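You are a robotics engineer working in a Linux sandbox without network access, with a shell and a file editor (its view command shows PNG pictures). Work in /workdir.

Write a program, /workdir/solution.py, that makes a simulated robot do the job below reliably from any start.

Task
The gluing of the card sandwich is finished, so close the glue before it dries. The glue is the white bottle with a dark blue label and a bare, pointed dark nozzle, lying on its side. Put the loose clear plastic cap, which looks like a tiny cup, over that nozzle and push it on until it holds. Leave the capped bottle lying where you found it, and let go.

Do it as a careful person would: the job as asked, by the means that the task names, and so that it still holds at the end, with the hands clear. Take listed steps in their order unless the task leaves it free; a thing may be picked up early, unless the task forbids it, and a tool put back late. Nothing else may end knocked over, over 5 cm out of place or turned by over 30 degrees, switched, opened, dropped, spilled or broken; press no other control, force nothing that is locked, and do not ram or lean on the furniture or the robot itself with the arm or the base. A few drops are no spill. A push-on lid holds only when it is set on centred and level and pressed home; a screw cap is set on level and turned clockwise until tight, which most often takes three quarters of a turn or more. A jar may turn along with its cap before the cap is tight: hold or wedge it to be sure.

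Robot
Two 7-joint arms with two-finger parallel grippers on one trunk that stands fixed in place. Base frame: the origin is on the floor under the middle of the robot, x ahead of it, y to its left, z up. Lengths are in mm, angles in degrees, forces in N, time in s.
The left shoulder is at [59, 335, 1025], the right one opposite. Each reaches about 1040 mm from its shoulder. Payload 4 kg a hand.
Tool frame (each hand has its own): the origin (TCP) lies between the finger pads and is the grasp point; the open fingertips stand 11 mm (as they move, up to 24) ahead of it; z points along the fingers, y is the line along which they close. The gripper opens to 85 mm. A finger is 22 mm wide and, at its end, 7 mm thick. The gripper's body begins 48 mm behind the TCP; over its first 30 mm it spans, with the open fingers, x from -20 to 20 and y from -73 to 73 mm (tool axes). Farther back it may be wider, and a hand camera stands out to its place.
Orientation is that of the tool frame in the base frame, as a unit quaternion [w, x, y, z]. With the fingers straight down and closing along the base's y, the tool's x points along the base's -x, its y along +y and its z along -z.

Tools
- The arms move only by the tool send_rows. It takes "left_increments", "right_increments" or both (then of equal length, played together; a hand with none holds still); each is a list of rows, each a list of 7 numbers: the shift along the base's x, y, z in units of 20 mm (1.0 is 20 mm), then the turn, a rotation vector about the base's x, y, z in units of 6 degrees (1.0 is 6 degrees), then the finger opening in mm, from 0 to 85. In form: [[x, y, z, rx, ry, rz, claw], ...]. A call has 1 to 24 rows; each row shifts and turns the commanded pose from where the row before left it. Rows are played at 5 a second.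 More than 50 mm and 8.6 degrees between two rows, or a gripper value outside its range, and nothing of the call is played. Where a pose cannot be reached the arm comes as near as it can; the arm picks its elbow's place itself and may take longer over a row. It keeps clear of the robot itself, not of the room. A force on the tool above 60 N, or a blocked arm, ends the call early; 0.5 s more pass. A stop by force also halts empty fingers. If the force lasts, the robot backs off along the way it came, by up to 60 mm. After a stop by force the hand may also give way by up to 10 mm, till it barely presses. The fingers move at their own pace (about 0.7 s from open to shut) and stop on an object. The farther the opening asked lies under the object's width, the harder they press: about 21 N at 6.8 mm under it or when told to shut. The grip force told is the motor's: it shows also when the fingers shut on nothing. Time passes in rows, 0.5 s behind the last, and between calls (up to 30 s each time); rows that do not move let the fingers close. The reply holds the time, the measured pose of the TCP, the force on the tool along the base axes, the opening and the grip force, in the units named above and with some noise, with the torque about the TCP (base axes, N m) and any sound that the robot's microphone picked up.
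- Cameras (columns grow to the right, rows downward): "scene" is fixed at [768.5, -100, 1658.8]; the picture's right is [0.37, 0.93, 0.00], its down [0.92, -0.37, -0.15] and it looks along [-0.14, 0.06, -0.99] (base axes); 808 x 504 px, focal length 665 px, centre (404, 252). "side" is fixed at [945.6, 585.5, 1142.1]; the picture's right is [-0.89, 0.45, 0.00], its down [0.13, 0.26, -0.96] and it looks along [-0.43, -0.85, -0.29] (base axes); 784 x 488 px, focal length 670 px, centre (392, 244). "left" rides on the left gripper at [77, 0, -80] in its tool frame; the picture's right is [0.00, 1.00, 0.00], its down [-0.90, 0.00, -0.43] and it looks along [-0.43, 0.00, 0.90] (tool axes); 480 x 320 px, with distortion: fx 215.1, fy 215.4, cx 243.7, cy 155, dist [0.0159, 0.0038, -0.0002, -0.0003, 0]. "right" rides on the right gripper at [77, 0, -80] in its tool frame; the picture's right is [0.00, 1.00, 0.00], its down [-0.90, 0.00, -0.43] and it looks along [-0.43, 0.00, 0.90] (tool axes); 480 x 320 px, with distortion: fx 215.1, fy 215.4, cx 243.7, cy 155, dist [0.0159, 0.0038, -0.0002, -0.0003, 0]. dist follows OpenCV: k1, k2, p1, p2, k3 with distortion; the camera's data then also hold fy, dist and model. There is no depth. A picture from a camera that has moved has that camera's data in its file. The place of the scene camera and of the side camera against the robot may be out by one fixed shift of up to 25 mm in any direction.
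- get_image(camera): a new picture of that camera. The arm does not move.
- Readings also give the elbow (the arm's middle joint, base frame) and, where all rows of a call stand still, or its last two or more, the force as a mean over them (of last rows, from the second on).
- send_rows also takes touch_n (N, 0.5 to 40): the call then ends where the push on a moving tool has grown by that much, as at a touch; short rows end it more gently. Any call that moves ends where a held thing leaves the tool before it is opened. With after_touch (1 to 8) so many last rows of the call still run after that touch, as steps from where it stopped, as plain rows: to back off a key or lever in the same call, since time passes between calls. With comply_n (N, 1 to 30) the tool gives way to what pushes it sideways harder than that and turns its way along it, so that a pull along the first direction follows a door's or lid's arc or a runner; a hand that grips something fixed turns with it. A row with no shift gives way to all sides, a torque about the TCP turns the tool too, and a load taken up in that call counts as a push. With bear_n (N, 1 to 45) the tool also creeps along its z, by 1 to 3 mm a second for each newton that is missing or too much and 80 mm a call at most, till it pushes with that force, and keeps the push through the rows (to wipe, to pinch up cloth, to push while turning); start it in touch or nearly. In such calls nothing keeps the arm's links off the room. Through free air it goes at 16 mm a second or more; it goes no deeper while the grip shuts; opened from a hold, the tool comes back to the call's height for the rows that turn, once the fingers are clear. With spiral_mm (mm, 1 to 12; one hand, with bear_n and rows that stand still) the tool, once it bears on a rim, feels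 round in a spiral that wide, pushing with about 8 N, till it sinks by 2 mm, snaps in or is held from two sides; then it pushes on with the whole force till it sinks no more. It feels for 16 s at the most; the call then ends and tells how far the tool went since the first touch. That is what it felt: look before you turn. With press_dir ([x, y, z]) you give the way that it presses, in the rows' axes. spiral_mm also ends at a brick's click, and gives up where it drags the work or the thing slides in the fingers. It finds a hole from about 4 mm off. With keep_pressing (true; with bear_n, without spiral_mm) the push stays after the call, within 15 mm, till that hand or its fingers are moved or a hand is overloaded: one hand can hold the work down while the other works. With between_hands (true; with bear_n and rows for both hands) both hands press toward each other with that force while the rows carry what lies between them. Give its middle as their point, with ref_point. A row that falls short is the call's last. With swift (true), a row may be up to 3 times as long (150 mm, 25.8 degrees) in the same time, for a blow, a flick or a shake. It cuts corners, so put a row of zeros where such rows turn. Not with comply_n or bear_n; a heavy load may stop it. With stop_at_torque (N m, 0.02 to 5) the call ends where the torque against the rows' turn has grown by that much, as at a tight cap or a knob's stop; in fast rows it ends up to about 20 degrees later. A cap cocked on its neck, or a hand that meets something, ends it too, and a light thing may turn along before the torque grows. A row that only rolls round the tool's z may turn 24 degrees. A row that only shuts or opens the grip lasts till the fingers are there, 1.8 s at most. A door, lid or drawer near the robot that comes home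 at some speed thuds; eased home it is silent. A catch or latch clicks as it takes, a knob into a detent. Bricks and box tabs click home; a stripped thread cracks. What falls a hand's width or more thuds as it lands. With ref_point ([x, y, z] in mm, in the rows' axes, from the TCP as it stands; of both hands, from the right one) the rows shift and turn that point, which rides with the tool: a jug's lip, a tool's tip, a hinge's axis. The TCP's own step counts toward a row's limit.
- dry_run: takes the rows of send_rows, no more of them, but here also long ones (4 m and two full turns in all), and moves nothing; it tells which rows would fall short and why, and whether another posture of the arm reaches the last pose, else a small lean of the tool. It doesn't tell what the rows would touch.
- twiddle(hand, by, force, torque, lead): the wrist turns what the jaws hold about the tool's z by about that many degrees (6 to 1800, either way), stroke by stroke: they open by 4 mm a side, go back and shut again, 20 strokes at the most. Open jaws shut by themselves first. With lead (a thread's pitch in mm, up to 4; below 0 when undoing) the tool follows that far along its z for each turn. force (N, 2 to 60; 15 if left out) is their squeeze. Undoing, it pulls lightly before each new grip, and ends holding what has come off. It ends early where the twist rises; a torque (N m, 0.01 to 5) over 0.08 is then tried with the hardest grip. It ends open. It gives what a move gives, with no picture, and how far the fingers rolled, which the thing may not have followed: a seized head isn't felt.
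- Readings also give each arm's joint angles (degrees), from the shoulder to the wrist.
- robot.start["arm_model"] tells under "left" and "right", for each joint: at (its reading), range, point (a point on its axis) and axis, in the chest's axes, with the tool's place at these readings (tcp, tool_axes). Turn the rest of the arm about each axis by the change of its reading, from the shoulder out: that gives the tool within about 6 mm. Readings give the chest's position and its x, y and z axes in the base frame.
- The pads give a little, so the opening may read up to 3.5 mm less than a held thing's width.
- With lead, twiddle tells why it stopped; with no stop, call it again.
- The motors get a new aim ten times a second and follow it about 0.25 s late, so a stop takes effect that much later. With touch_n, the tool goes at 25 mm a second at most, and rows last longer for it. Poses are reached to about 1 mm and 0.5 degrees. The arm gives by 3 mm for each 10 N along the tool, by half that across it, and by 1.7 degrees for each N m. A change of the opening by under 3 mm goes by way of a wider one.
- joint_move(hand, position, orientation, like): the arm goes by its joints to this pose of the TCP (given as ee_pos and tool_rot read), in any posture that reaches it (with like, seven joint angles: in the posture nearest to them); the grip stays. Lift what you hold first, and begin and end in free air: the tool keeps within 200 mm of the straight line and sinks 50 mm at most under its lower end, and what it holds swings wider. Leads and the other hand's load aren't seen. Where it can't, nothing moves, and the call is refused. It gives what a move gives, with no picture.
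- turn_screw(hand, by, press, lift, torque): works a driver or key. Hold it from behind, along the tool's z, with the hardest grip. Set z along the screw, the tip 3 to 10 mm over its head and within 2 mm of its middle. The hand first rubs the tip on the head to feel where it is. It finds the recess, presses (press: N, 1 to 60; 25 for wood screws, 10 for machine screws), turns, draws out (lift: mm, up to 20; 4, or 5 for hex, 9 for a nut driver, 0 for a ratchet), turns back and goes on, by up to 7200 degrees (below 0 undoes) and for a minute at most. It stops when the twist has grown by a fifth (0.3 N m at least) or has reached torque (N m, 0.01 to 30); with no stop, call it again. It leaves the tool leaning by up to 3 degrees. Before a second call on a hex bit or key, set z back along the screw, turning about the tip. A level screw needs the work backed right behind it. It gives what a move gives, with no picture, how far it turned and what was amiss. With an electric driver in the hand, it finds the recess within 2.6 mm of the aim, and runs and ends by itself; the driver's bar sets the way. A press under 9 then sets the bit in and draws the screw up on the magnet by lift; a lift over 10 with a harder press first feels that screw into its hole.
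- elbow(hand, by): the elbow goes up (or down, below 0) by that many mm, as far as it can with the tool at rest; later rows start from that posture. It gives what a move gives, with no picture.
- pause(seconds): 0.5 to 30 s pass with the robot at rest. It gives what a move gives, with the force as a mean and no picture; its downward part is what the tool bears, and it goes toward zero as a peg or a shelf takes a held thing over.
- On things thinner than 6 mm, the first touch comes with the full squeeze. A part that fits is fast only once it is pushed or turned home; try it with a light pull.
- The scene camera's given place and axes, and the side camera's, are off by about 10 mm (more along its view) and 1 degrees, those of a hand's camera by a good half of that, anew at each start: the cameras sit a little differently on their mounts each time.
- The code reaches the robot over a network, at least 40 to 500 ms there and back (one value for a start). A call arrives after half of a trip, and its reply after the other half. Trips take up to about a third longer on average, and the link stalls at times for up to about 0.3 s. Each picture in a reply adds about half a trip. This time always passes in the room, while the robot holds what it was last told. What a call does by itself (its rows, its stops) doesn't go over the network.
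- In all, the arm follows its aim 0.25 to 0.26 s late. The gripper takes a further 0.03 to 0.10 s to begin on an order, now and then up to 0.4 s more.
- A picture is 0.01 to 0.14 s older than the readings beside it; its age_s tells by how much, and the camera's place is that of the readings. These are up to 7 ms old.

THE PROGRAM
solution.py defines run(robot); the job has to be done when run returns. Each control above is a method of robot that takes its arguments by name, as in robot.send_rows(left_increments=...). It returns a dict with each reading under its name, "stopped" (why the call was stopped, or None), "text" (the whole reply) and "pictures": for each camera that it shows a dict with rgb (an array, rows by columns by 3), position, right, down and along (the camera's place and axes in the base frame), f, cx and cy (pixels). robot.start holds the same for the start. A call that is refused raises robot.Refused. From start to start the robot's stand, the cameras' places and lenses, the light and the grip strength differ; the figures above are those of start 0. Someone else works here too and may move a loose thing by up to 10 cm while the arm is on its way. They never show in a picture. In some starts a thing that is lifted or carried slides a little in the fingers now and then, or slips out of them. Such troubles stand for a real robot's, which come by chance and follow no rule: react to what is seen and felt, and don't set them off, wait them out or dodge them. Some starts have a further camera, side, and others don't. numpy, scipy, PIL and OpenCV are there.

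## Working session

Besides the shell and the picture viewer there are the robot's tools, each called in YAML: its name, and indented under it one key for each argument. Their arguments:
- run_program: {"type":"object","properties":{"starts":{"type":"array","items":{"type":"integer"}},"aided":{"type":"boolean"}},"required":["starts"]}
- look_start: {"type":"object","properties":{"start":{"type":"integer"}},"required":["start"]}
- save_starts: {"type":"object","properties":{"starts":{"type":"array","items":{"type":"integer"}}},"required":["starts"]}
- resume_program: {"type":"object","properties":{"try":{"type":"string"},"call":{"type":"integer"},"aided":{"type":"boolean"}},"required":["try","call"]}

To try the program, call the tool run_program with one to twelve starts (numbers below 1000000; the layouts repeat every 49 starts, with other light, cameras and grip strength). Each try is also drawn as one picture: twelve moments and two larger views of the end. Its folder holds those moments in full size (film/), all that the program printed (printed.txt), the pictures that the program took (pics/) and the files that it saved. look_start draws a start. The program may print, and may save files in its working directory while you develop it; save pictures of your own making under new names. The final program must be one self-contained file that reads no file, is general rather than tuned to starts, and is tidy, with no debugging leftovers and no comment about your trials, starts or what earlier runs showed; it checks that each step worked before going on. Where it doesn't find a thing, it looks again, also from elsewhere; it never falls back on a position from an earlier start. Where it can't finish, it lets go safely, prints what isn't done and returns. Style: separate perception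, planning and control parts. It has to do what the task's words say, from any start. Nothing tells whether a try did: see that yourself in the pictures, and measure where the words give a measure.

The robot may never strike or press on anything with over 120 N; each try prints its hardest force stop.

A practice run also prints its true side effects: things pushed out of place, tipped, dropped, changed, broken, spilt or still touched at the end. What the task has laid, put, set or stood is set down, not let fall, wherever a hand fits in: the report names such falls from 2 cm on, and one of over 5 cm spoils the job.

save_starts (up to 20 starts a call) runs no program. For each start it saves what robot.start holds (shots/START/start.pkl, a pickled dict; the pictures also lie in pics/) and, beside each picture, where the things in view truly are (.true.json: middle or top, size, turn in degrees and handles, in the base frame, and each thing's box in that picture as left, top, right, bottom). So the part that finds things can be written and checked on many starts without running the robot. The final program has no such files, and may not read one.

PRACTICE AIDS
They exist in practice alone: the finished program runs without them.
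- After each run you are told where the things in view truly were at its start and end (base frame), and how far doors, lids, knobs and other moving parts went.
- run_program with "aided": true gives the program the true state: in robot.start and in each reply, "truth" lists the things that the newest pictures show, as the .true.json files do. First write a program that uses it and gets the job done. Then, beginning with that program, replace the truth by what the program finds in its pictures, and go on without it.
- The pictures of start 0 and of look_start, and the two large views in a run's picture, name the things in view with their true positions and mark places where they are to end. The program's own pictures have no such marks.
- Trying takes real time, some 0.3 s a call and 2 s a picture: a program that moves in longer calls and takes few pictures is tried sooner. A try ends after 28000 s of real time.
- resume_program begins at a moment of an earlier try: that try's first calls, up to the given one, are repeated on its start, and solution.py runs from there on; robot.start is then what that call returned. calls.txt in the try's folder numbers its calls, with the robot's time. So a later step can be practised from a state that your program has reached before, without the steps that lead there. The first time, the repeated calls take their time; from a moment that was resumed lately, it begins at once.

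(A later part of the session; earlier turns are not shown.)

View /workdir/v/m.png

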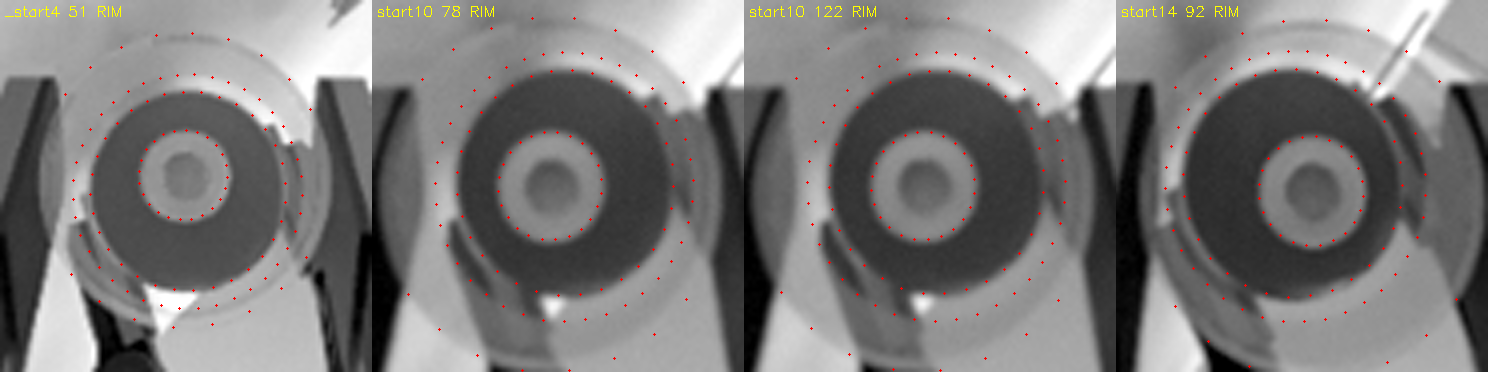

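```bash
cd /workdir && wc -l src/*.py && cat src/a_head.py src/b_perc.py
```

```text
   98 src/a_head.py
  368 src/b_perc.py
  252 src/c_plan.py
  118 src/d_ctrl.py
  401 src/e_task.py
 1237 total
"""Put the clear cap on the glue bottle and leave the bottle lying where it was.

One hand takes the cap so that its camera looks through it. The other lifts the
bottle a little, with a grip too light to squeeze glue out. The two meet just
above the table, where the cap is centred by sight, slid on and pressed home.

Lengths are in mm, angles in degrees, forces in N.
"""
import contextlib
import itertools
from collections import namedtuple

import cv2
import numpy as np
from scipy.spatial.transform import Rotation

# =============================================================================
# Geometry
# =============================================================================

UP = np.array([0.0, 0.0, 1.0])
TOOL_Y, TOOL_Z = np.eye(3)[1:]

Pose = namedtuple("Pose", "pos rot")        # a tool frame; rot's columns are its axes
Body = namedtuple("Body", "centre axis")    # the axis points to the nozzle or the mouth


class Trouble(Exception):
    """A step did not work."""


def norm(v):
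    return np.linalg.norm(v, axis=-1)


def unit(v):
    v = np.asarray(v, float)
    return v / np.maximum(norm(v), 1e-9)[..., None]


def across(v, axis):
    """The part of v that is perpendicular to a unit axis."""
    return v - np.sum(v * axis, axis=-1, keepdims=True) * axis


def level(v):
    return across(v, UP)


def bearing(degrees):
    a = np.radians(degrees)
    return np.stack([np.cos(a), np.sin(a), np.zeros_like(a)], axis=-1)


def angle(a, b):
    return np.degrees(np.arccos(np.clip(np.sum(unit(a) * unit(b), axis=-1), -1, 1)))


def turn(rotation_vector):
    return Rotation.from_rotvec(rotation_vector, degrees=True).as_matrix()


def turn_between(start, end):
    return Rotation.from_matrix(end @ start.T).as_rotvec(degrees=True)


def swing(a, b):
    """The rotation vector of the shortest turn from direction a to direction b."""
    return unit(np.cross(a, b)) * angle(a, b)


def frame(first, second):
    second = unit(across(second, first))
    return np.column_stack([first, second, np.cross(first, second)])


def shifted(pose, by):
    return Pose(pose.pos + by, pose.rot)


def to_tool(pose, body):
    return Body((body.centre - pose.pos) @ pose.rot, body.axis @ pose.rot)


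def to_base(pose, body):
    return Body(pose.pos + pose.rot @ body.centre, pose.rot @ body.axis)


def agree(first, second, distance, degrees):
    return (norm(first.centre - second.centre) < distance
            and angle(first.axis, second.axis) < degrees)


def fingertip_reach(opening):
    """How far the fingertips stand ahead of the TCP; they swing on 57 mm links."""
    return np.sqrt(57.0 ** 2 - (opening / 2 - 5.2) ** 2) - 32.8


# =============================================================================
# Perception: outlines of known shapes are matched to the edges in a picture
# =============================================================================

# An edge of a round thing runs from (place along the axis, radius) `start` to `end`:
#   side: both flanks    band: the near arc of a circle on the wall
#   ring: a full circle  end:  the arc of an end face that lies on the silhouette
# `shade` is 1 where the inside (of a band: the side ahead) is darker, -1 where it is
# lighter, and 0 where it may be either.
Edge = namedtuple("Edge", "kind start end points shade")
Shape = namedtuple("Shape", "name radius half_length edges contrast")
Outline = namedtuple("Outline", "pixel normal weight shade")

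BOTTLE = Shape("bottle", 19.5, 69.5, (
    Edge("side", (-65.0, 18.8), (27.0, 18.8), 9, 0),
    Edge("side", (32.0, 17.9), (49.0, 17.5), 5, 1),
    Edge("side", (56.0, 3.5), (68.0, 1.7), 4, 1),
    Edge("end", (50.4, 16.9), None, 16, 1),
    Edge("end", (-68.5, 18.6), None, 8, 0),
    Edge("band", (30.2, 18.5), None, 8, 1),
    Edge("band", (22.7, 19.3), None, 6, -1),
    Edge("band", (-59.2, 19.3), None, 6, 1)), 0.02)
CAP = Shape("cap", 20.5, 19.5, (
    Edge("side", (-17.0, 18.8), (17.0, 20.4), 7, 0),
    Edge("ring", (-19.0, 18.3), None, 24, 0),
    Edge("ring", (19.5, 20.1), None, 24, 0),
    Edge("ring", (-17.5, 5.4), None, 14, 0)), 0.005)
# What the hand camera sees when it looks through the cap that it holds.
CAP_TOP = CAP._replace(edges=(Edge("ring", (-18.5, 18.3), None, 24, 1),
                              Edge("ring", (-18.0, 5.6), None, 24, 0)))
CAP_INSIDE = CAP._replace(edges=CAP_TOP.edges + (Edge("ring", (19.5, 19.4), None, 40, -1),))
COLLAR = BOTTLE._replace(edges=(Edge("ring", (50.0, 17.5), None, 32, 1),))
REST_HEIGHT = 19.5      # of the centre of either thing over the table
SHOULDER = 53.0         # from the bottle's centre to the front of its collar
SEAT_DEPTH = 19.5       # how far the mouth of a cap pressed home has passed that front

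LENS_PLACE = np.array([77.0, 0.0, -80.0])
LENS_AXES = np.array([[0, -0.9028, -0.43], [1, 0, 0], [0, -0.43, 0.9028]])
# The silhouette of a wide open finger pad, as its hand's camera sees it (tool frame).
PAD_EDGES = np.array([[[11.0, 49.0, 1.0], [11.0, 49.0, 7.0]],
                      [[10.0, 48.0, 9.5], [10.0, 43.0, 9.5]],
                      [[7.0, 42.3, 11.0], [-6.0, 42.3, 11.0]],
                      [[-10.2, 42.3, 5.0], [-10.2, 42.3, -22.0]]])


class View:
    """A picture with its camera; `mount` corrects the camera's place and axes."""

    def __init__(self, picture, mount=np.zeros(6), opening=None):
        self.focal = np.array([picture["f"], picture.get("fy", picture["f"])])
        self.middle = np.array([picture["cx"], picture["cy"]], float)
        self.told = Pose(np.array(picture["position"], float),
                         frame(unit(picture["right"]), unit(picture["down"])))
        self.set_mount(mount)
        grey = np.asarray(picture["rgb"], np.float32) @ np.float32([0.35, 0.5, 0.15])
        if picture.get("dist") is not None:
            matrix = np.vstack([np.c_[np.diag(self.focal), self.middle], [0, 0, 1]])
            maps = cv2.initUndistortRectifyMap(matrix, np.array(picture["dist"], float), None,
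                                               matrix, grey.shape[::-1], cv2.CV_32FC1)
            grey = cv2.remap(grey, *maps, cv2.INTER_CUBIC, borderMode=cv2.BORDER_REPLICATE)
        self.light = np.log(np.maximum(grey, 0) + 0.3 * np.percentile(grey, 80))
        self.detail = self.blurred(0.7) - self.blurred(4.0)
        self.gradient = np.dstack([cv2.Scharr(self.detail, -1, 1, 0),
                                   cv2.Scharr(self.detail, -1, 0, 1)]) / 32
        self.clear = np.pad(np.ones(np.subtract(grey.shape, 10), np.float32), 5)
        if opening is not None:
            self._hide_fingers(opening)

    def set_mount(self, mount):
        self.eye = self.told.pos + self.told.rot @ mount[:3]
        self.axes = self.told.rot @ turn(mount[3:])

    @property
    def tool(self):
        """The pose of the hand that carries this camera."""
        rot = self.told.rot @ LENS_AXES.T
        return Pose(self.told.pos - rot @ LENS_PLACE, rot)

    def blurred(self, sigma):
        return cv2.GaussianBlur(self.light, (0, 0), sigma)

    def project(self, points):
        local = (points - self.eye) @ self.axes
        return local[..., :2] / np.maximum(local[..., 2:], 1e-3) * self.focal + self.middle

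    def on_plane(self, pixels, height):
        """Where the pixels' rays meet a level plane, for those that do."""
        rays = np.c_[(pixels - self.middle) / self.focal, np.ones(len(pixels))] @ self.axes.T
        rays = rays[rays[:, 2] < -0.05]
        return self.eye + rays * (height - self.eye[2]) / rays[:, 2:]

    def _hide_fingers(self, opening):
        gap, tip, tool = opening / 2, fingertip_reach(opening), self.tool
        parts = [((-11, 11), (gap - 0.5, gap + 8), (tip - 38, tip + 1)),
                 ((-8, 8), (gap + 5, gap + 14), (tip - 38, tip - 6)),
                 ((-19, 19), (gap + 2, gap + 32), (tip - 70, tip - 37)),
                 ((-20, 20), (0, 22), (-60, -47))]
        for side, part in itertools.product((-1, 1), parts):
            corners = np.array(list(itertools.product(*part))) * [1, side, 1]
            pixels = self.project(tool.pos + corners @ tool.rot.T)
            cv2.fillConvexPoly(self.clear, cv2.convexHull(np.int32(np.round(pixels))), 0)


def sample(image, pixels):
    """The image's values at an array of pixels; zero outside it."""
    flat = np.float32(np.clip(pixels, -9, 9999)).reshape(len(pixels), -1, 2)
    return cv2.remap(image, flat, None, cv2.INTER_LINEAR).reshape(
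        pixels.shape[:-1] + image.shape[2:])


def draw(view, points, tangents, inward, weight, shade):
    """Project edge points given in the camera's axes; the normals point inward."""
    flat = points[..., :2] / np.maximum(points[..., 2:], 1e-3)
    along = unit(tangents[..., :2] - flat * tangents[..., 2:])
    normal = along[..., ::-1] * [-1, 1]
    side = np.sum(normal * (inward[..., :2] - flat * inward[..., 2:]), axis=-1, keepdims=True)
    return Outline(flat * view.focal + view.middle, np.where(side < 0, -normal, normal),
                   weight, shade)


def edge_samples(edge, count, eye_along, eye_off):
    """Points of an edge as (place along the axis, radius, angle from the eye, shown)."""
    (place, radius), steps = edge.start, (np.arange(count) + 0.5) / count
    if edge.kind == "side":
        slope = (edge.end[1] - radius) / (edge.end[0] - place)
        flank = (radius + slope * (eye_along - place)) / eye_off
        run = np.tile(steps, 2) * (edge.end[0] - place)
        angles = np.arccos(np.clip(flank, -1, 1)) * np.repeat([1, -1], count)
        return place + run, radius + slope * run, angles, np.abs(flank) < 0.5
    flank = np.arccos(np.minimum(radius / eye_off, 1))
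    near_arc = 0.85 * flank * (2 * steps - 1)
    if edge.kind == "band":
        return place, radius, near_arc, eye_off > radius + 0.3 * np.abs(eye_along - place)
    if edge.kind == "end":
        far_arc = np.pi + (np.pi - 1.15 * flank) * (2 * steps - 1)
        return place, radius, np.where(eye_along / place > 1, far_arc, near_arc), True
    return place, radius, 2 * np.pi * steps, True


def outline(view, shape, bodies, density=1):
    """The outlines of a shape for a Body whose fields are arrays of poses."""
    centre = (np.atleast_2d(bodies.centre) - view.eye) @ view.axes
    axis = np.atleast_2d(bodies.axis) @ view.axes
    to_eye = across(-centre, axis)
    eye_along = -np.sum(centre * axis, axis=-1, keepdims=True)
    eye_off = np.maximum(norm(to_eye), 1e-6)[:, None]
    centre, axis, first = centre[:, None], axis[:, None], unit(to_eye)[:, None]
    second = np.cross(axis, first)
    parts = []
    for edge in shape.edges:
        samples = edge_samples(edge, edge.points * density, eye_along, eye_off)
        place, radius, angles, shown, _ = (
            a[..., None] for a in np.broadcast_arrays(*samples, eye_off))
        radial = np.cos(angles) * first + np.sin(angles) * second
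        around = np.cos(angles) * second - np.sin(angles) * first
        parts.append(draw(view, centre + place * axis + radius * radial,
                          axis if edge.kind == "side" else around,
                          axis if edge.kind == "band" else -radial,
                          shown[..., 0], np.full(shown.shape[:2], edge.shade)))
    lines = Outline(*(np.concatenate(field, axis=1) for field in zip(*parts)))
    return lines._replace(weight=lines.weight * sample(view.clear, lines.pixel))


def agreement(view, lines, contrast):
    """For each outline, how well the picture's edges follow it: about 0 (not) to 1."""
    gradient = sample(view.gradient, lines.pixel)
    darkening = -np.sum(gradient * lines.normal, axis=-1)
    energy = np.sum(gradient ** 2, axis=-1)
    votes = (2 * darkening ** 2 - energy) / (energy + contrast ** 2)
    votes = np.where(darkening * lines.shade < 0, np.minimum(votes, 0), votes)
    shown = np.maximum(lines.weight.sum(axis=1), 0.6 * lines.weight.shape[1])
    return np.sum(np.maximum(votes, -0.5) * lines.weight, axis=1) / shown


def edge_offsets(view, lines, contrast, reach):
    """How far along its normal each point of one outline is from an edge, and how surely."""
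    pixel, normal, weight, shade = (field[0] for field in lines)
    steps = np.arange(-reach, reach + 0.01, 0.5)
    grid = (pixel[:, None, None] + steps[:, None, None] * normal[:, None, None]
            + np.array([[-1], [0], [1]]) * (normal[:, ::-1] * [-1, 1])[:, None, None])
    gradient = sample(view.gradient, grid).mean(axis=2)
    darkening = -np.sum(gradient * normal[:, None], axis=-1)
    strength = np.where(shade[:, None] == 0, np.abs(darkening),
                        np.maximum(darkening * shade[:, None], 0))
    rows = np.arange(len(pixel))
    best = 1 + np.argmax((strength * np.exp(-0.5 * (steps / reach) ** 2))[:, 1:-1], axis=1)
    near = np.abs(np.arange(len(steps)) - best[:, None]) <= 3
    crest = near * np.maximum(strength - 0.6 * strength[rows, best][:, None], 0) + 1e-12
    sure = strength[rows, best] ** 2 / (np.sum(gradient[rows, best] ** 2, -1) + contrast ** 2)
    return crest @ steps / crest.sum(axis=1), weight * sure ** 2


def fit_outline(views, lines_for, start, spread, contrast):
    """Robust least squares of outline parameters that are expected within `spread` of 0."""
    values, spread = np.array(start, float), np.asarray(spread, float)
    nudges = np.vstack([np.zeros(len(values)), 0.01 * np.eye(len(values))])
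    for reach, tolerance in ((4, 2.0), (3, 1.2), (2.5, 0.8), (2, 0.6), (2, 0.5), (2, 0.5)):
        matrix, pull = np.diag(spread ** -2.0), -values / spread ** 2
        for view in views:
            lines = lines_for(view, values + nudges)
            offsets, weight = edge_offsets(view, lines, contrast, reach)
            slopes = np.sum((lines.pixel[1:] - lines.pixel[0]) * lines.normal[0], -1) / 0.01
            weight = weight / (1 + (offsets / tolerance) ** 2)
            matrix += slopes * weight @ slopes.T
            pull += slopes @ (weight * offsets)
        values += np.linalg.solve(matrix, pull)
    return values


def grid_of(*ranges):
    return np.stack(np.meshgrid(*ranges, indexing="ij"), axis=-1).reshape(-1, len(ranges))


def span(limit, step):
    return step * np.arange(-(limit // step), limit // step + 1)


def finger_outline(view, mounts):
    """The outlines of the open finger pads for an array of camera mounts."""
    starts, ends = np.concatenate([PAD_EDGES, PAD_EDGES * [1, -1, 1]]).transpose(1, 0, 2)
    tangents = np.repeat(ends - starts, 6, axis=0)
    points = np.linspace(starts, ends, 6, axis=1).reshape(-1, 3)
    inward = np.sign(points[:, 1:2]) * [0, 45, 0] + [0, 0, -8] - points
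    axes = LENS_AXES @ turn(mounts[:, 3:])
    eyes = LENS_PLACE + mounts[:, None, :3] @ LENS_AXES.T
    ones = np.ones((len(mounts), len(points)))
    return draw(view, (points - eyes) @ axes, tangents @ axes, inward @ axes, ones, ones)


def find_mount(views):
    """How a hand camera sits on its mount, from pictures of its wide open fingers."""
    shifts = grid_of(span(16, 1), span(16, 1), span(16, 2), [0], [0], [0])
    scores = sum(agreement(view, finger_outline(view, shifts), 0.1) for view in views)
    return fit_outline(views, finger_outline, shifts[np.argmax(scores)],
                       [6, 6, 6, 0.3, 0.3, 0.3], 0.05)


def find_table(first, second):
    """The height at which two views of the table top agree best, and how well they do."""
    between = (first.eye + second.eye) / 2
    plane = grid_of(np.arange(0, 600, 4), span(400, 4), [0]).reshape(150, -1, 3) + level(between)
    details = [view.blurred(1.5) - view.blurred(6.0) for view in (first, second)]

    def match(height):
        pixels = [view.project(plane + height * UP) for view in (first, second)]
        both = sample(first.clear, pixels[0]) * sample(second.clear, pixels[1])
        a, b = (sample(detail, at) * both for detail, at in zip(details, pixels))
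        return np.sum(a * b) / (np.sqrt(np.sum(a * a) * np.sum(b * b)) + 1.0)

    rough = max(between[2] - np.arange(150, 650, 6), key=match)
    height = max(rough + span(6, 1), key=match)
    return height, match(height)


def scores_of(view, shape, bodies):
    """The agreement of many poses, taken in portions to spare memory."""
    return np.concatenate([
        agreement(view, outline(view, shape, Body(bodies.centre[i:i + 2000],
                                                  bodies.axis[i:i + 2000])), shape.contrast)
        for i in range(0, len(bodies.centre), 2000)])


def fit_body(view, shape, guess, axes, spread, starts, pivot=0.0):
    """Fit a pose near a guess, and score it.

    The six parameters shift the point `pivot` of the axis (mm) and bend the axis
    (degrees) along the columns of `axes`. The fit begins at the best row of `starts`.
    """
    def bodies(values):
        axis = unit(guess.axis + np.radians(values[..., 3:]) @ axes.T)
        return Body(guess.centre + values[..., :3] @ axes.T + pivot * (guess.axis - axis), axis)

    def lines_for(view, values):
        return outline(view, shape, bodies(values), density=3)

    start = starts[np.argmax(scores_of(view, shape, bodies(starts)))]
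    values = fit_outline([view], lines_for, start, spread, shape.contrast)
    return bodies(values), agreement(view, lines_for(view, values), shape.contrast)[0]


def resting_guesses(view, shape, table):
    """Poses on the table that the picture gives some reason to try."""
    if shape is BOTTLE:         # a dark patch may be the top of the collar
        darkness = view.blurred(12.0) - view.blurred(2.0)
        likely = (darkness > 0.08) & (view.blurred(2.0) < np.percentile(view.light, 70) - 0.35)
        axes, ahead, above = bearing(np.arange(0.0, 360, 6)), 40.0, 14.0
    else:                       # faint detail may be the middle of the cap
        likely = cv2.GaussianBlur(norm(view.gradient), (0, 0), 4.0) > 0.4 * shape.contrast
        likely &= cv2.GaussianBlur(np.abs(view.detail), (0, 0), 2.0) < 0.1
        axes, ahead, above = np.vstack([-UP, UP, bearing(np.arange(0.0, 360, 15))]), 0.0, 0.0
    pixels = np.argwhere(likely & (view.clear > 0))[:, ::-1]
    places = view.on_plane(pixels, table + REST_HEIGHT + above) - above * UP
    places[:, :2] = 4 * np.round(places[:, :2] / 4)
    places = np.unique(np.round(places, 1), axis=0)
    return Body((places[:, None] - ahead * axes).reshape(-1, 3), np.tile(axes, (len(places), 1)))


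def clutter(view, shape, centres):
    """What to take off the scores at places with edges all round, which may match by chance."""
    sight = unit(centres - view.eye)[:, None]
    ring = unit(across(bearing(np.arange(0.0, 360, 9)) @ view.axes.T, sight))
    pixels = view.project(centres[:, None] + (shape.half_length + 13) * ring)
    energy, shown = np.sum(sample(view.gradient, pixels) ** 2, -1), sample(view.clear, pixels)
    busy = shown * energy / (energy + (2 * shape.contrast) ** 2)
    return 0.4 * busy.sum(axis=1) / (shown.sum(axis=1) + 1e-6)


def fit_resting(view, shape, guess):
    """Fit the pose of a thing that lies or stands on the table."""
    lying = abs(guess.axis[2]) < 0.5
    axes = frame(guess.axis, np.cross(UP, guess.axis)) if lying else np.eye(3)
    starts = grid_of(span(3, 1), span(3, 1), span(3, 3), [0], span(6 * lying, 2), [0])
    spread = [9, 9, 1, 0.01, 9 if lying else 0.01, 0.01]
    body, score = fit_body(view, shape, guess, axes, spread, starts)
    return body, score - clutter(view, shape, body.centre[None])[0]


def find_resting(view, shape, table, around, radius):
    """The likeliest poses of a thing on the table near a place, as (body, score), best first."""
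    guesses = resting_guesses(view, shape, table)
    near = norm(level(guesses.centre - around)) < radius
    if not near.any():
        return []
    centres, axes = guesses.centre[near], guesses.axis[near]
    places, which = np.unique(centres, axis=0, return_inverse=True)
    scores = scores_of(view, shape, Body(centres, axes))
    if shape is CAP:
        scores -= clutter(view, shape, places)[which.ravel()]
    found = []
    for _ in range(14):
        best = np.argmax(scores)
        found.append(fit_resting(view, shape, Body(centres[best], axes[best])))
        scores[(norm(centres - centres[best]) < 10) & (axes @ axes[best] > 0.6)] = -1
    return sorted(found, key=lambda pair: -pair[1])




def find_held_cap(view, guess):
    """The cap between this camera's fingers, where it may have slid or swivelled."""
    axes = frame(guess.axis, view.tool.rot[:, 1])
    shifts = grid_of(span(28, 4), span(4, 0.8), span(20, 0.8), [0], [0], [0])
    top, _ = fit_body(view, CAP_TOP, guess, axes, [20, 5, 20, 0.01, 0.01, 0.01], shifts)
    bends = grid_of([0], [0], [0], [0], span(7, 1), span(25, 1))
    return fit_body(view, CAP_INSIDE, top, axes, [5, 2, 2, 0.01, 3, 15], bends, -CAP.half_length)


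def cap_stayed(view, cap):
    """Whether the top of a held cap still shows where it was measured."""
    axes = frame(cap.axis, view.tool.rot[:, 1])
    shifts = grid_of(span(12, 4), span(1, 1), span(6, 0.6), [0], [0], [0])
    top, score = fit_body(view, CAP_TOP, cap, axes, [9, 2, 9, 0.01, 0.01, 0.01], shifts)
    sight = unit(cap.centre - CAP.half_length * cap.axis - view.eye)
    moved = top.centre - cap.centre
    return score > 0.3 and norm(across(moved, sight)) < 1.0 and abs(moved @ sight) < 6


def find_held_bottle(view, guess):
    """The bottle between this camera's fingers, where it may have slid or swivelled."""
    starts = grid_of(span(30, 1.5), span(1, 1), span(8, 4), [0], [0], span(20, 4))
    return fit_body(view, BOTTLE, guess, frame(guess.axis, view.tool.rot[:, 1]),
                    [20, 0.3, 0.5, 0.01, 0.3, 2], starts, (view.tool.pos - guess.centre) @ guess.axis)


def find_collar(view, guess):
    """The bottle seen from the front; its axis is taken as known."""
    starts = grid_of(span(16, 4), span(14, 1), span(14, 1), [0], [0], [0])
    return fit_body(view, COLLAR, guess, frame(guess.axis, UP), [3, 9, 9, 0.01, 0.01, 0.01], starts)
```

```bash
cd /workdir && cat src/c_plan.py src/d_ctrl.py
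```

```text
# =============================================================================
# Planning: where a hand should be, and its way there
# =============================================================================

# A hold is a Body in the tool frame. Plans come as lists, the least costly first.
Grasp = namedtuple("Grasp", "cost pose hold opening goal")
Meeting = namedtuple("Meeting", "cost bottle_pose cap_pose")

HELD_WIDTH = 40.0
BALANCE = 17.0          # the bottle balances so far behind its centre
STAND_OFF = 45.0        # between the cap's mouth and the collar, before they are joined
OVER_TABLE = 9.0        # the room left under a hand and its load ...
OVER_THINGS = 42.0      # ... and where something lies there
ROLLS = np.arange(0.0, 360, 5)
NO_BALLS = np.zeros((0, 4))


def cheapest(plans, count):
    return sorted((plan for plan in plans if np.isfinite(plan[0])), key=lambda p: p[0])[:count]


def hand_balls(opening):
    """Balls (x, y, z, radius) that fill a hand and its camera, in the tool frame."""
    gap, tip = opening / 2, fingertip_reach(opening)
    paired = np.array([[11, gap + 7, tip, 0], [-11, gap + 7, tip, 0], [0, gap + 4, tip - 11, 9],
                       [0, gap + 15, tip - 45, 18], [0, gap + 22, -70, 22], [51, 25, -154, 30]])
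    single = [[0, 0, -90, 40], [0, 0, -125, 42], [0, 0, -170, 46], [0, 0, -230, 48],
              [0, 0, -310, 60], [81, 0, -100, 19], [-42, 0, -102, 29]]
    return np.vstack([paired, paired * [1, -1, 1, 1], single])


def body_balls(shape, body):
    places = np.linspace(-1, 1, 6)[:, None] * (shape.half_length - 16)
    return np.c_[body.centre + places * body.axis, np.full(6, shape.radius + 1)]


def placed(poses, balls):
    """The centres of tool-frame balls at a pose, or at each of an array of poses."""
    return poses.pos[..., None, :] + balls[:, :3] @ np.swapaxes(poses.rot, -1, -2)


def lowest(poses, balls):
    return np.min(placed(poses, balls)[..., 2] - balls[:, 3], axis=-1)


def room(poses, balls, others):
    """The least gap between tool-frame balls and others that stand in the base frame."""
    gaps = norm(placed(poses, balls)[..., None, :] - others[:, :3]) - others[:, 3]
    return np.min(gaps - balls[:, 3:], axis=(-1, -2), initial=99.0)


def shortfall(value, wanted, least):
    """A cost that grows from 0 at the wanted value to 1 at the least, and is endless below."""
    return np.where(value < least, np.inf, (np.maximum(wanted - value, 0) / (wanted - least)) ** 2)


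class Arm:
    """A rough model of an arm, good enough to rank poses by how well they suit it."""

    def __init__(self, start, side):
        model = start["arm_model"][side]
        shoulder, elbow, wrist = np.array(model["point"])[[1, 3, 5]]
        self.shoulder = start["chest position"] + shoulder @ np.array(start["chest axes"])
        self.upper, self.fore = norm(elbow - shoulder), norm(wrist - elbow)
        self.hand = norm(model["tcp"] - wrist)
        self.aside = np.array([0.0, np.sign(self.shoulder[1]), 0.0])

    def outward(self, place):
        return unit(level(place - self.shoulder))

    def strain(self, poses):
        fingers = poses.rot[..., 2]
        to_wrist = poses.pos - self.hand * fingers - self.shoulder
        stretch, ahead = norm(to_wrist), unit(to_wrist)
        straight = np.clip((stretch ** 2 + self.fore ** 2 - self.upper ** 2)
                           / (2 * stretch * self.fore), 0.5, 1)[..., None]
        forearm = straight * ahead - np.sqrt(1 - straight ** 2) * unit(across(UP, ahead))
        back = unit(across(UP, forearm))
        neutral = 2 * across(back, unit(forearm + fingers)) - back
        return (4 * shortfall(self.upper + self.fore - stretch, 65, 1)
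                + (angle(forearm, fingers) / 75) ** 4
                + (angle(neutral, poses.rot[..., 0]) / 135) ** 4)

    def placings(self, hold, body, table, opening=HELD_WIDTH, obstacles=NO_BALLS):
        """The costs and poses, one for each roll about its axis, that hold a thing at a place."""
        sideways = np.cross(UP, body.axis) if abs(body.axis[2]) < 0.9 else self.aside
        rots = (turn(ROLLS[:, None] * body.axis) @ frame(body.axis, sideways)
                @ frame(hold.axis, TOOL_Y).T)
        poses = Pose(body.centre - rots @ hold.centre, rots)
        balls = np.vstack([hand_balls(width) for width in {opening, HELD_WIDTH}])
        return (self.strain(poses) + 3 * shortfall(lowest(poses, balls) - table, 7, 0.5)
                + 3 * shortfall(room(poses, balls, obstacles), 12, 0)), poses

    def placing(self, *where, **how):
        costs, poses = self.placings(*where, **how)
        best = np.argmin(costs)
        return costs[best], Pose(poses.pos[best], poses.rot[best])


def bottle_holds():
    """(cost, hold) pairs: at the balance point, and best with the camera over the base."""
    for lean, depth, flip in itertools.product(np.arange(-45, 40, 7.5), (14, 17), (0, 1)):
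        axis = turn((90 + lean) * (2 * flip - 1) * TOOL_Y) @ TOOL_Z
        crowding = (max(lean + 15 * flip - 10, 0) / 10) ** 2    # the wrist leans over the nozzle
        yield (((lean - 7) / 35) ** 2 + crowding + (depth - 14) / 2 + 2 * flip,
               Body(depth * TOOL_Z + BALANCE * axis, axis))


def cap_holds():
    """(cost, hold) pairs in which the camera looks through the cap from behind."""
    for lean, depth in itertools.product(range(30, 56, 5), (8, 12)):
        axis = turn(-lean * TOOL_Y) @ TOOL_Z
        yield ((lean - 40) / 10) ** 2 + (depth - 8) / 8, Body(depth * TOOL_Z + 2 * axis, axis)


def plan_grasps(arm, holds, body, goals, table, obstacles):
    """Ways to take a thing so that it can be set down at one of the (cost, body) goals."""
    grasps = []
    for hold_cost, hold in holds:
        takes = [(arm.placing(hold, body, table, opening, obstacles), opening)
                 for opening in (64, 56, 48)]
        takes = [(cost + ((64 - wide) / 14) ** 2, pose, wide) for (cost, pose), wide in takes]
        for cost, pose, opening in cheapest(takes, 1):
            ends = [(extra + arm.placing(hold, goal, table)[0] / 2, goal) for extra, goal in goals]
            grasps += [Grasp(hold_cost + cost + end_cost, pose, hold, opening, goal)
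                       for end_cost, goal in cheapest(ends, 1)]
    return cheapest(grasps, 10)


def cap_rests(arm, place):
    """(cost, body) pairs of the cap at rest: best mouth down, else with the mouth outward."""
    handy = arm.outward(place) - 1.5 * UP
    return [(angle(axis, handy) / 5, Body(place, axis))
            for axis in np.vstack([-UP, bearing(np.arange(0.0, 360, 15))])]


def plan_turnovers(arm, cap, place, table, obstacles):
    """Ways to take a cap that lies awkwardly, so as to set it down better at a place."""
    holds = [(0.0, Body(13 * TOOL_Z, turn(lean * TOOL_Y) @ TOOL_Z)) for lean in range(0, 360, 15)]
    return plan_grasps(arm, holds, cap, cap_rests(arm, place), table, obstacles)


def fit_for_joining(hold):
    """Whether the camera still looks through the cap, and the mouth is clear of the pads."""
    mouth = hold.centre + CAP.half_length * hold.axis
    pad_corner = np.array([-11.0, 0.0, fingertip_reach(HELD_WIDTH)])
    return (norm(across(LENS_PLACE - mouth, hold.axis)) < 42
            and -4 < (mouth - pad_corner) @ hold.axis < 22)


def cap_before(bottle, gap):
    """The cap in line with the bottle, with its mouth that far from the collar."""
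    return Body(bottle.centre + (SHOULDER + gap + CAP.half_length) * bottle.axis, -bottle.axis)


def plan_meetings(bottle_arm, bottle_hold, cap_arm, cap_hold, ends, table):
    """Ways for both hands to meet, low over the stretch of table between two free places."""
    hand, meetings, crowding = hand_balls(HELD_WIDTH), [], None
    offsets = np.add.outer(np.arange(len(ROLLS)), np.arange(len(ROLLS))) % len(ROLLS)
    facing = unit(cap_arm.shoulder - bottle_arm.shoulder)
    for heading, share, nearer in itertools.product(span(60, 10), (0.25, 0.45), (0, 40, 80)):
        place = level(ends[0] + share * (ends[1] - ends[0])) + [-nearer, 0, table + 42]
        bottle = Body(place, unit(turn(heading * UP) @ facing + 0.14 * UP))
        holding, held = bottle_arm.placings(bottle_hold, bottle, table + OVER_TABLE)
        pressing, pressed = cap_arm.placings(cap_hold, cap_before(bottle, -SEAT_DEPTH),
                                             table + OVER_TABLE, opening=56)
        waiting, waited = cap_arm.placings(cap_hold, cap_before(bottle, STAND_OFF), table)
        if crowding is None:        # it depends only on the roll of one hand against the other
            other = np.c_[placed(held, hand)[0], hand[:, 3]]
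            crowding = 3 * shortfall(room(pressed, hand_balls(56), other), 25, 5)[offsets]
        costs = holding[:, None] + np.maximum(pressing, waiting) + crowding
        i, j = np.unravel_index(np.argmin(costs), costs.shape)
        meetings.append(Meeting(costs[i, j] + (nearer / 35) ** 2 + (heading / 40) ** 2,
                                Pose(held.pos[i], held.rot[i]), Pose(waited.pos[j], waited.rot[j])))
    return cheapest(meetings, 12)


def plan_inspections(arm, hold, waiting, table):
    """Poses behind the cap's waiting place from which bare table shows through it."""
    centre = level(waiting.centre - 80 * waiting.axis) + (table + 52) * UP
    axes = [unit(turn(swerve * UP) @ level(waiting.axis) - dip * UP)
            for swerve, dip in ((0, 0.6), (30, 0.5), (-25, 0.5), (60, 0.6))]
    placings = [arm.placing(hold, Body(centre, axis), table + OVER_TABLE) for axis in axes]
    return [pose for cost, pose in placings if np.isfinite(cost)]


def looking_pose(place, heading, lean):
    """The fingers leaning from the vertical toward a heading, with the camera on top."""
    fingers = unit(np.tan(np.radians(lean)) * heading - UP)
    return Pose(place, frame(fingers, heading)[:, [1, 2, 0]])


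def plan_lookouts(arm):
    """Poses high over the table from which a hand camera overlooks the work."""
    return [looking_pose([ahead, 0, arm.shoulder[2] - under] + out * arm.aside, bearing(0.0), lean)
            for ahead, out, under, lean in ((640, 160, 40, 55), (760, 140, 70, 42),
                                            (740, 330, 70, 42), (860, 180, 50, 50))]


def resting_pose(arm):
    return looking_pose([500, 0, arm.shoulder[2] - 30] + 250 * arm.aside, bearing(0.0), 8)


def plan_close_looks(arm, place):
    outward = arm.outward(place)
    return [looking_pose(place + 95 * UP - back * outward, outward, lean)
            for back, lean in ((35, 36), (60, 46), (110, 58))]


def hover(pose, rise=48.0):
    """A pose drawn back along its fingers till it is that much higher."""
    back = -pose.rot[:, 2] if pose.rot[2, 2] < -0.4 else UP
    return shifted(pose, back * rise / back[2])


def carried(pose, body, goal):
    """The pose that takes a held thing from one place to another with the least turn."""
    rot = turn(swing(body.axis, goal.axis))
    return Pose(goal.centre + rot @ (pose.pos - body.centre), rot @ pose.rot)


def wrist_turns(start, end, keep_level):
    """Ways from one attitude to another, as (degrees in all, outer turn, inner turn).

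    At a share s of the way the attitude is turn(s * outer) @ start @ turn(s * inner).
    """
    def either_way(degrees):
        return [degrees] + [degrees - 360 * np.sign(degrees)] * int(abs(degrees) > 20)

    if keep_level:
        tilt = swing(UP @ end, UP @ start)
        for yaw in either_way(turn_between(start @ turn(tilt), end) @ UP):
            yield norm(tilt) + abs(yaw), yaw * UP, tilt
    tilt = swing(start[:, 2], end[:, 2])
    for roll in either_way(turn_between(turn(tilt) @ start, end) @ end[:, 2]):
        yield norm(tilt) + abs(roll), tilt, roll * TOOL_Z


def plan_routes(start, end, balls, table, things, keep_level):
    """Routes of poses that clear the table and the things on it."""
    for degrees, outer, inner in wrist_turns(start.rot, end.rot, keep_level):
        count = np.ceil(max(degrees / 21, norm(end.pos - start.pos) / 60))
        route = []
        for share in np.linspace(0, 1, int(np.clip(count, 1, 20)) + 1):
            pose = Pose(start.pos + share * (end.pos - start.pos),
                        turn(share * outer) @ start.rot @ turn(share * inner))
            crowded = any(norm(level(pose.pos - thing)) < 200 for thing in things)
            floor = table + (OVER_THINGS if crowded else OVER_TABLE)
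            route.append(shifted(pose, max(floor - lowest(pose, balls), 0) * UP))
        yield route + [end]


# =============================================================================
# Control: one hand's moves, grip and camera
# =============================================================================

WIDE_OPEN = 85.0
TRAVEL, CARRY, APPROACH, CREEP = 35.0, 15.0, 4.0, 1.6       # mm a row
TURN_A_ROW = 7.2
GENTLE = (4.8, 6.6)     # a grip that carries the open bottle and squeezes no glue out


class Link:
    """The robot and its newest readings."""

    def __init__(self, robot):
        self.robot, self.readings = robot, robot.start
        self.heard_snap = False

    def call(self, tool, **arguments):
        try:
            reply = getattr(self.robot, tool)(**arguments)
        except self.robot.Refused as refusal:
            raise Trouble(f"{tool} was refused: {refusal}") from refusal
        if "left_ee_pos" in reply:
            self.readings = reply
        self.heard_snap |= "snap" in str(reply.get("heard"))
        return reply

    def picture(self, camera):
        return self.call("get_image", camera=camera)["pictures"][camera]


class Hand:
    def __init__(self, link, side):
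        self.link, self.side = link, side
        self.arm = Arm(link.robot.start, side)
        self.opening = WIDE_OPEN
        self.mount, self.finger_views = np.zeros(6), []

    def reading(self, name):
        return np.array(self.link.readings[f"{self.side}_{name}"], float)

    @property
    def pose(self):
        quaternion = np.roll(self.reading("tool_rot"), -1)
        return Pose(self.reading("ee_pos"), Rotation.from_quat(quaternion).as_matrix())

    @property
    def loaded(self):
        """Whether the fingers press on something as wide as the bottle or the cap."""
        return self.reading("grip_force") > 1.5 and 34 < self.reading("grip_width") < 45

    def look(self):
        """A view from the hand's camera; the first few also show how it is mounted."""
        picture = self.link.picture(self.side)
        if self.opening == WIDE_OPEN and len(self.finger_views) < 4:
            self.finger_views.append(View(picture))
            self.mount = find_mount(self.finger_views)
        return View(picture, self.mount, min(self.reading("grip_width"), WIDE_OPEN))

    def _rows(self, route, stride=np.inf, turn_a_row=np.inf):
        rows = []
        for start, end in zip([self.pose] + route, route):
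            shift, twist = end.pos - start.pos, turn_between(start.rot, end.rot)
            if norm(shift) + norm(twist) > 0.01:
                count = int(max(norm(shift) / stride, norm(twist) / turn_a_row)) + 1
                rows += [np.r_[shift / 20 / count, twist / 6 / count, self.opening]] * count
        return rows + [np.r_[np.zeros(6), self.opening]]

    def _send(self, tool, rows, **options):
        return self.link.call(tool, **{f"{self.side}_increments": np.array(rows).tolist()},
                              **options)

    def can_follow(self, route):
        return "fall short" not in self._send("dry_run", self._rows(route))["text"]

    def follow(self, route, stride, **options):
        """Play a route of poses. Returns why it ended early, or None."""
        rows = self._rows(route, stride, TURN_A_ROW)
        for first in range(0, len(rows), 24):
            reply = self._send("send_rows", rows[first:first + 24], **options)
            if reply["stopped"]:
                return reply["stopped"]
            if "out of reach" in reply["text"]:
                raise Trouble(f"the {self.side} hand fell short")
        return None

    def move(self, route, stride, **options):
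        """Play a route along which nothing should be met."""
        stop = self.follow(route, stride, **options)
        if stop:
            raise Trouble(f"the {self.side} hand was stopped: {stop}")

    def shift(self, by, stride=APPROACH):
        self.move([shifted(self.pose, by)], stride)

    def feel(self, way, force, stride=CREEP):
        """Go along a way till the push has grown by that force; tells whether it did."""
        stride = max(stride, norm(way) / 22.5)      # in one call, as the force counts from there
        return self.follow([shifted(self.pose, way)], stride, touch_n=force) is not None

    def set_opening(self, opening):
        if opening != self.opening:
            self.opening = float(opening)
            self._send("send_rows", self._rows([]) * 3)

    def grip_gently(self, width):
        """Close on a thing of that width till the grip force is a gentle one."""
        opening = width - 1.7
        for _ in range(7):
            self.set_opening(opening)
            force = self.reading("grip_force")
            self.link.call("pause", seconds=0.5)
            force = (force + self.reading("grip_force")) / 2
            if GENTLE[0] <= force <= GENTLE[1]:
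                return
            opening += np.clip((force - np.mean(GENTLE)) / 6, -0.5, 0.8)
```

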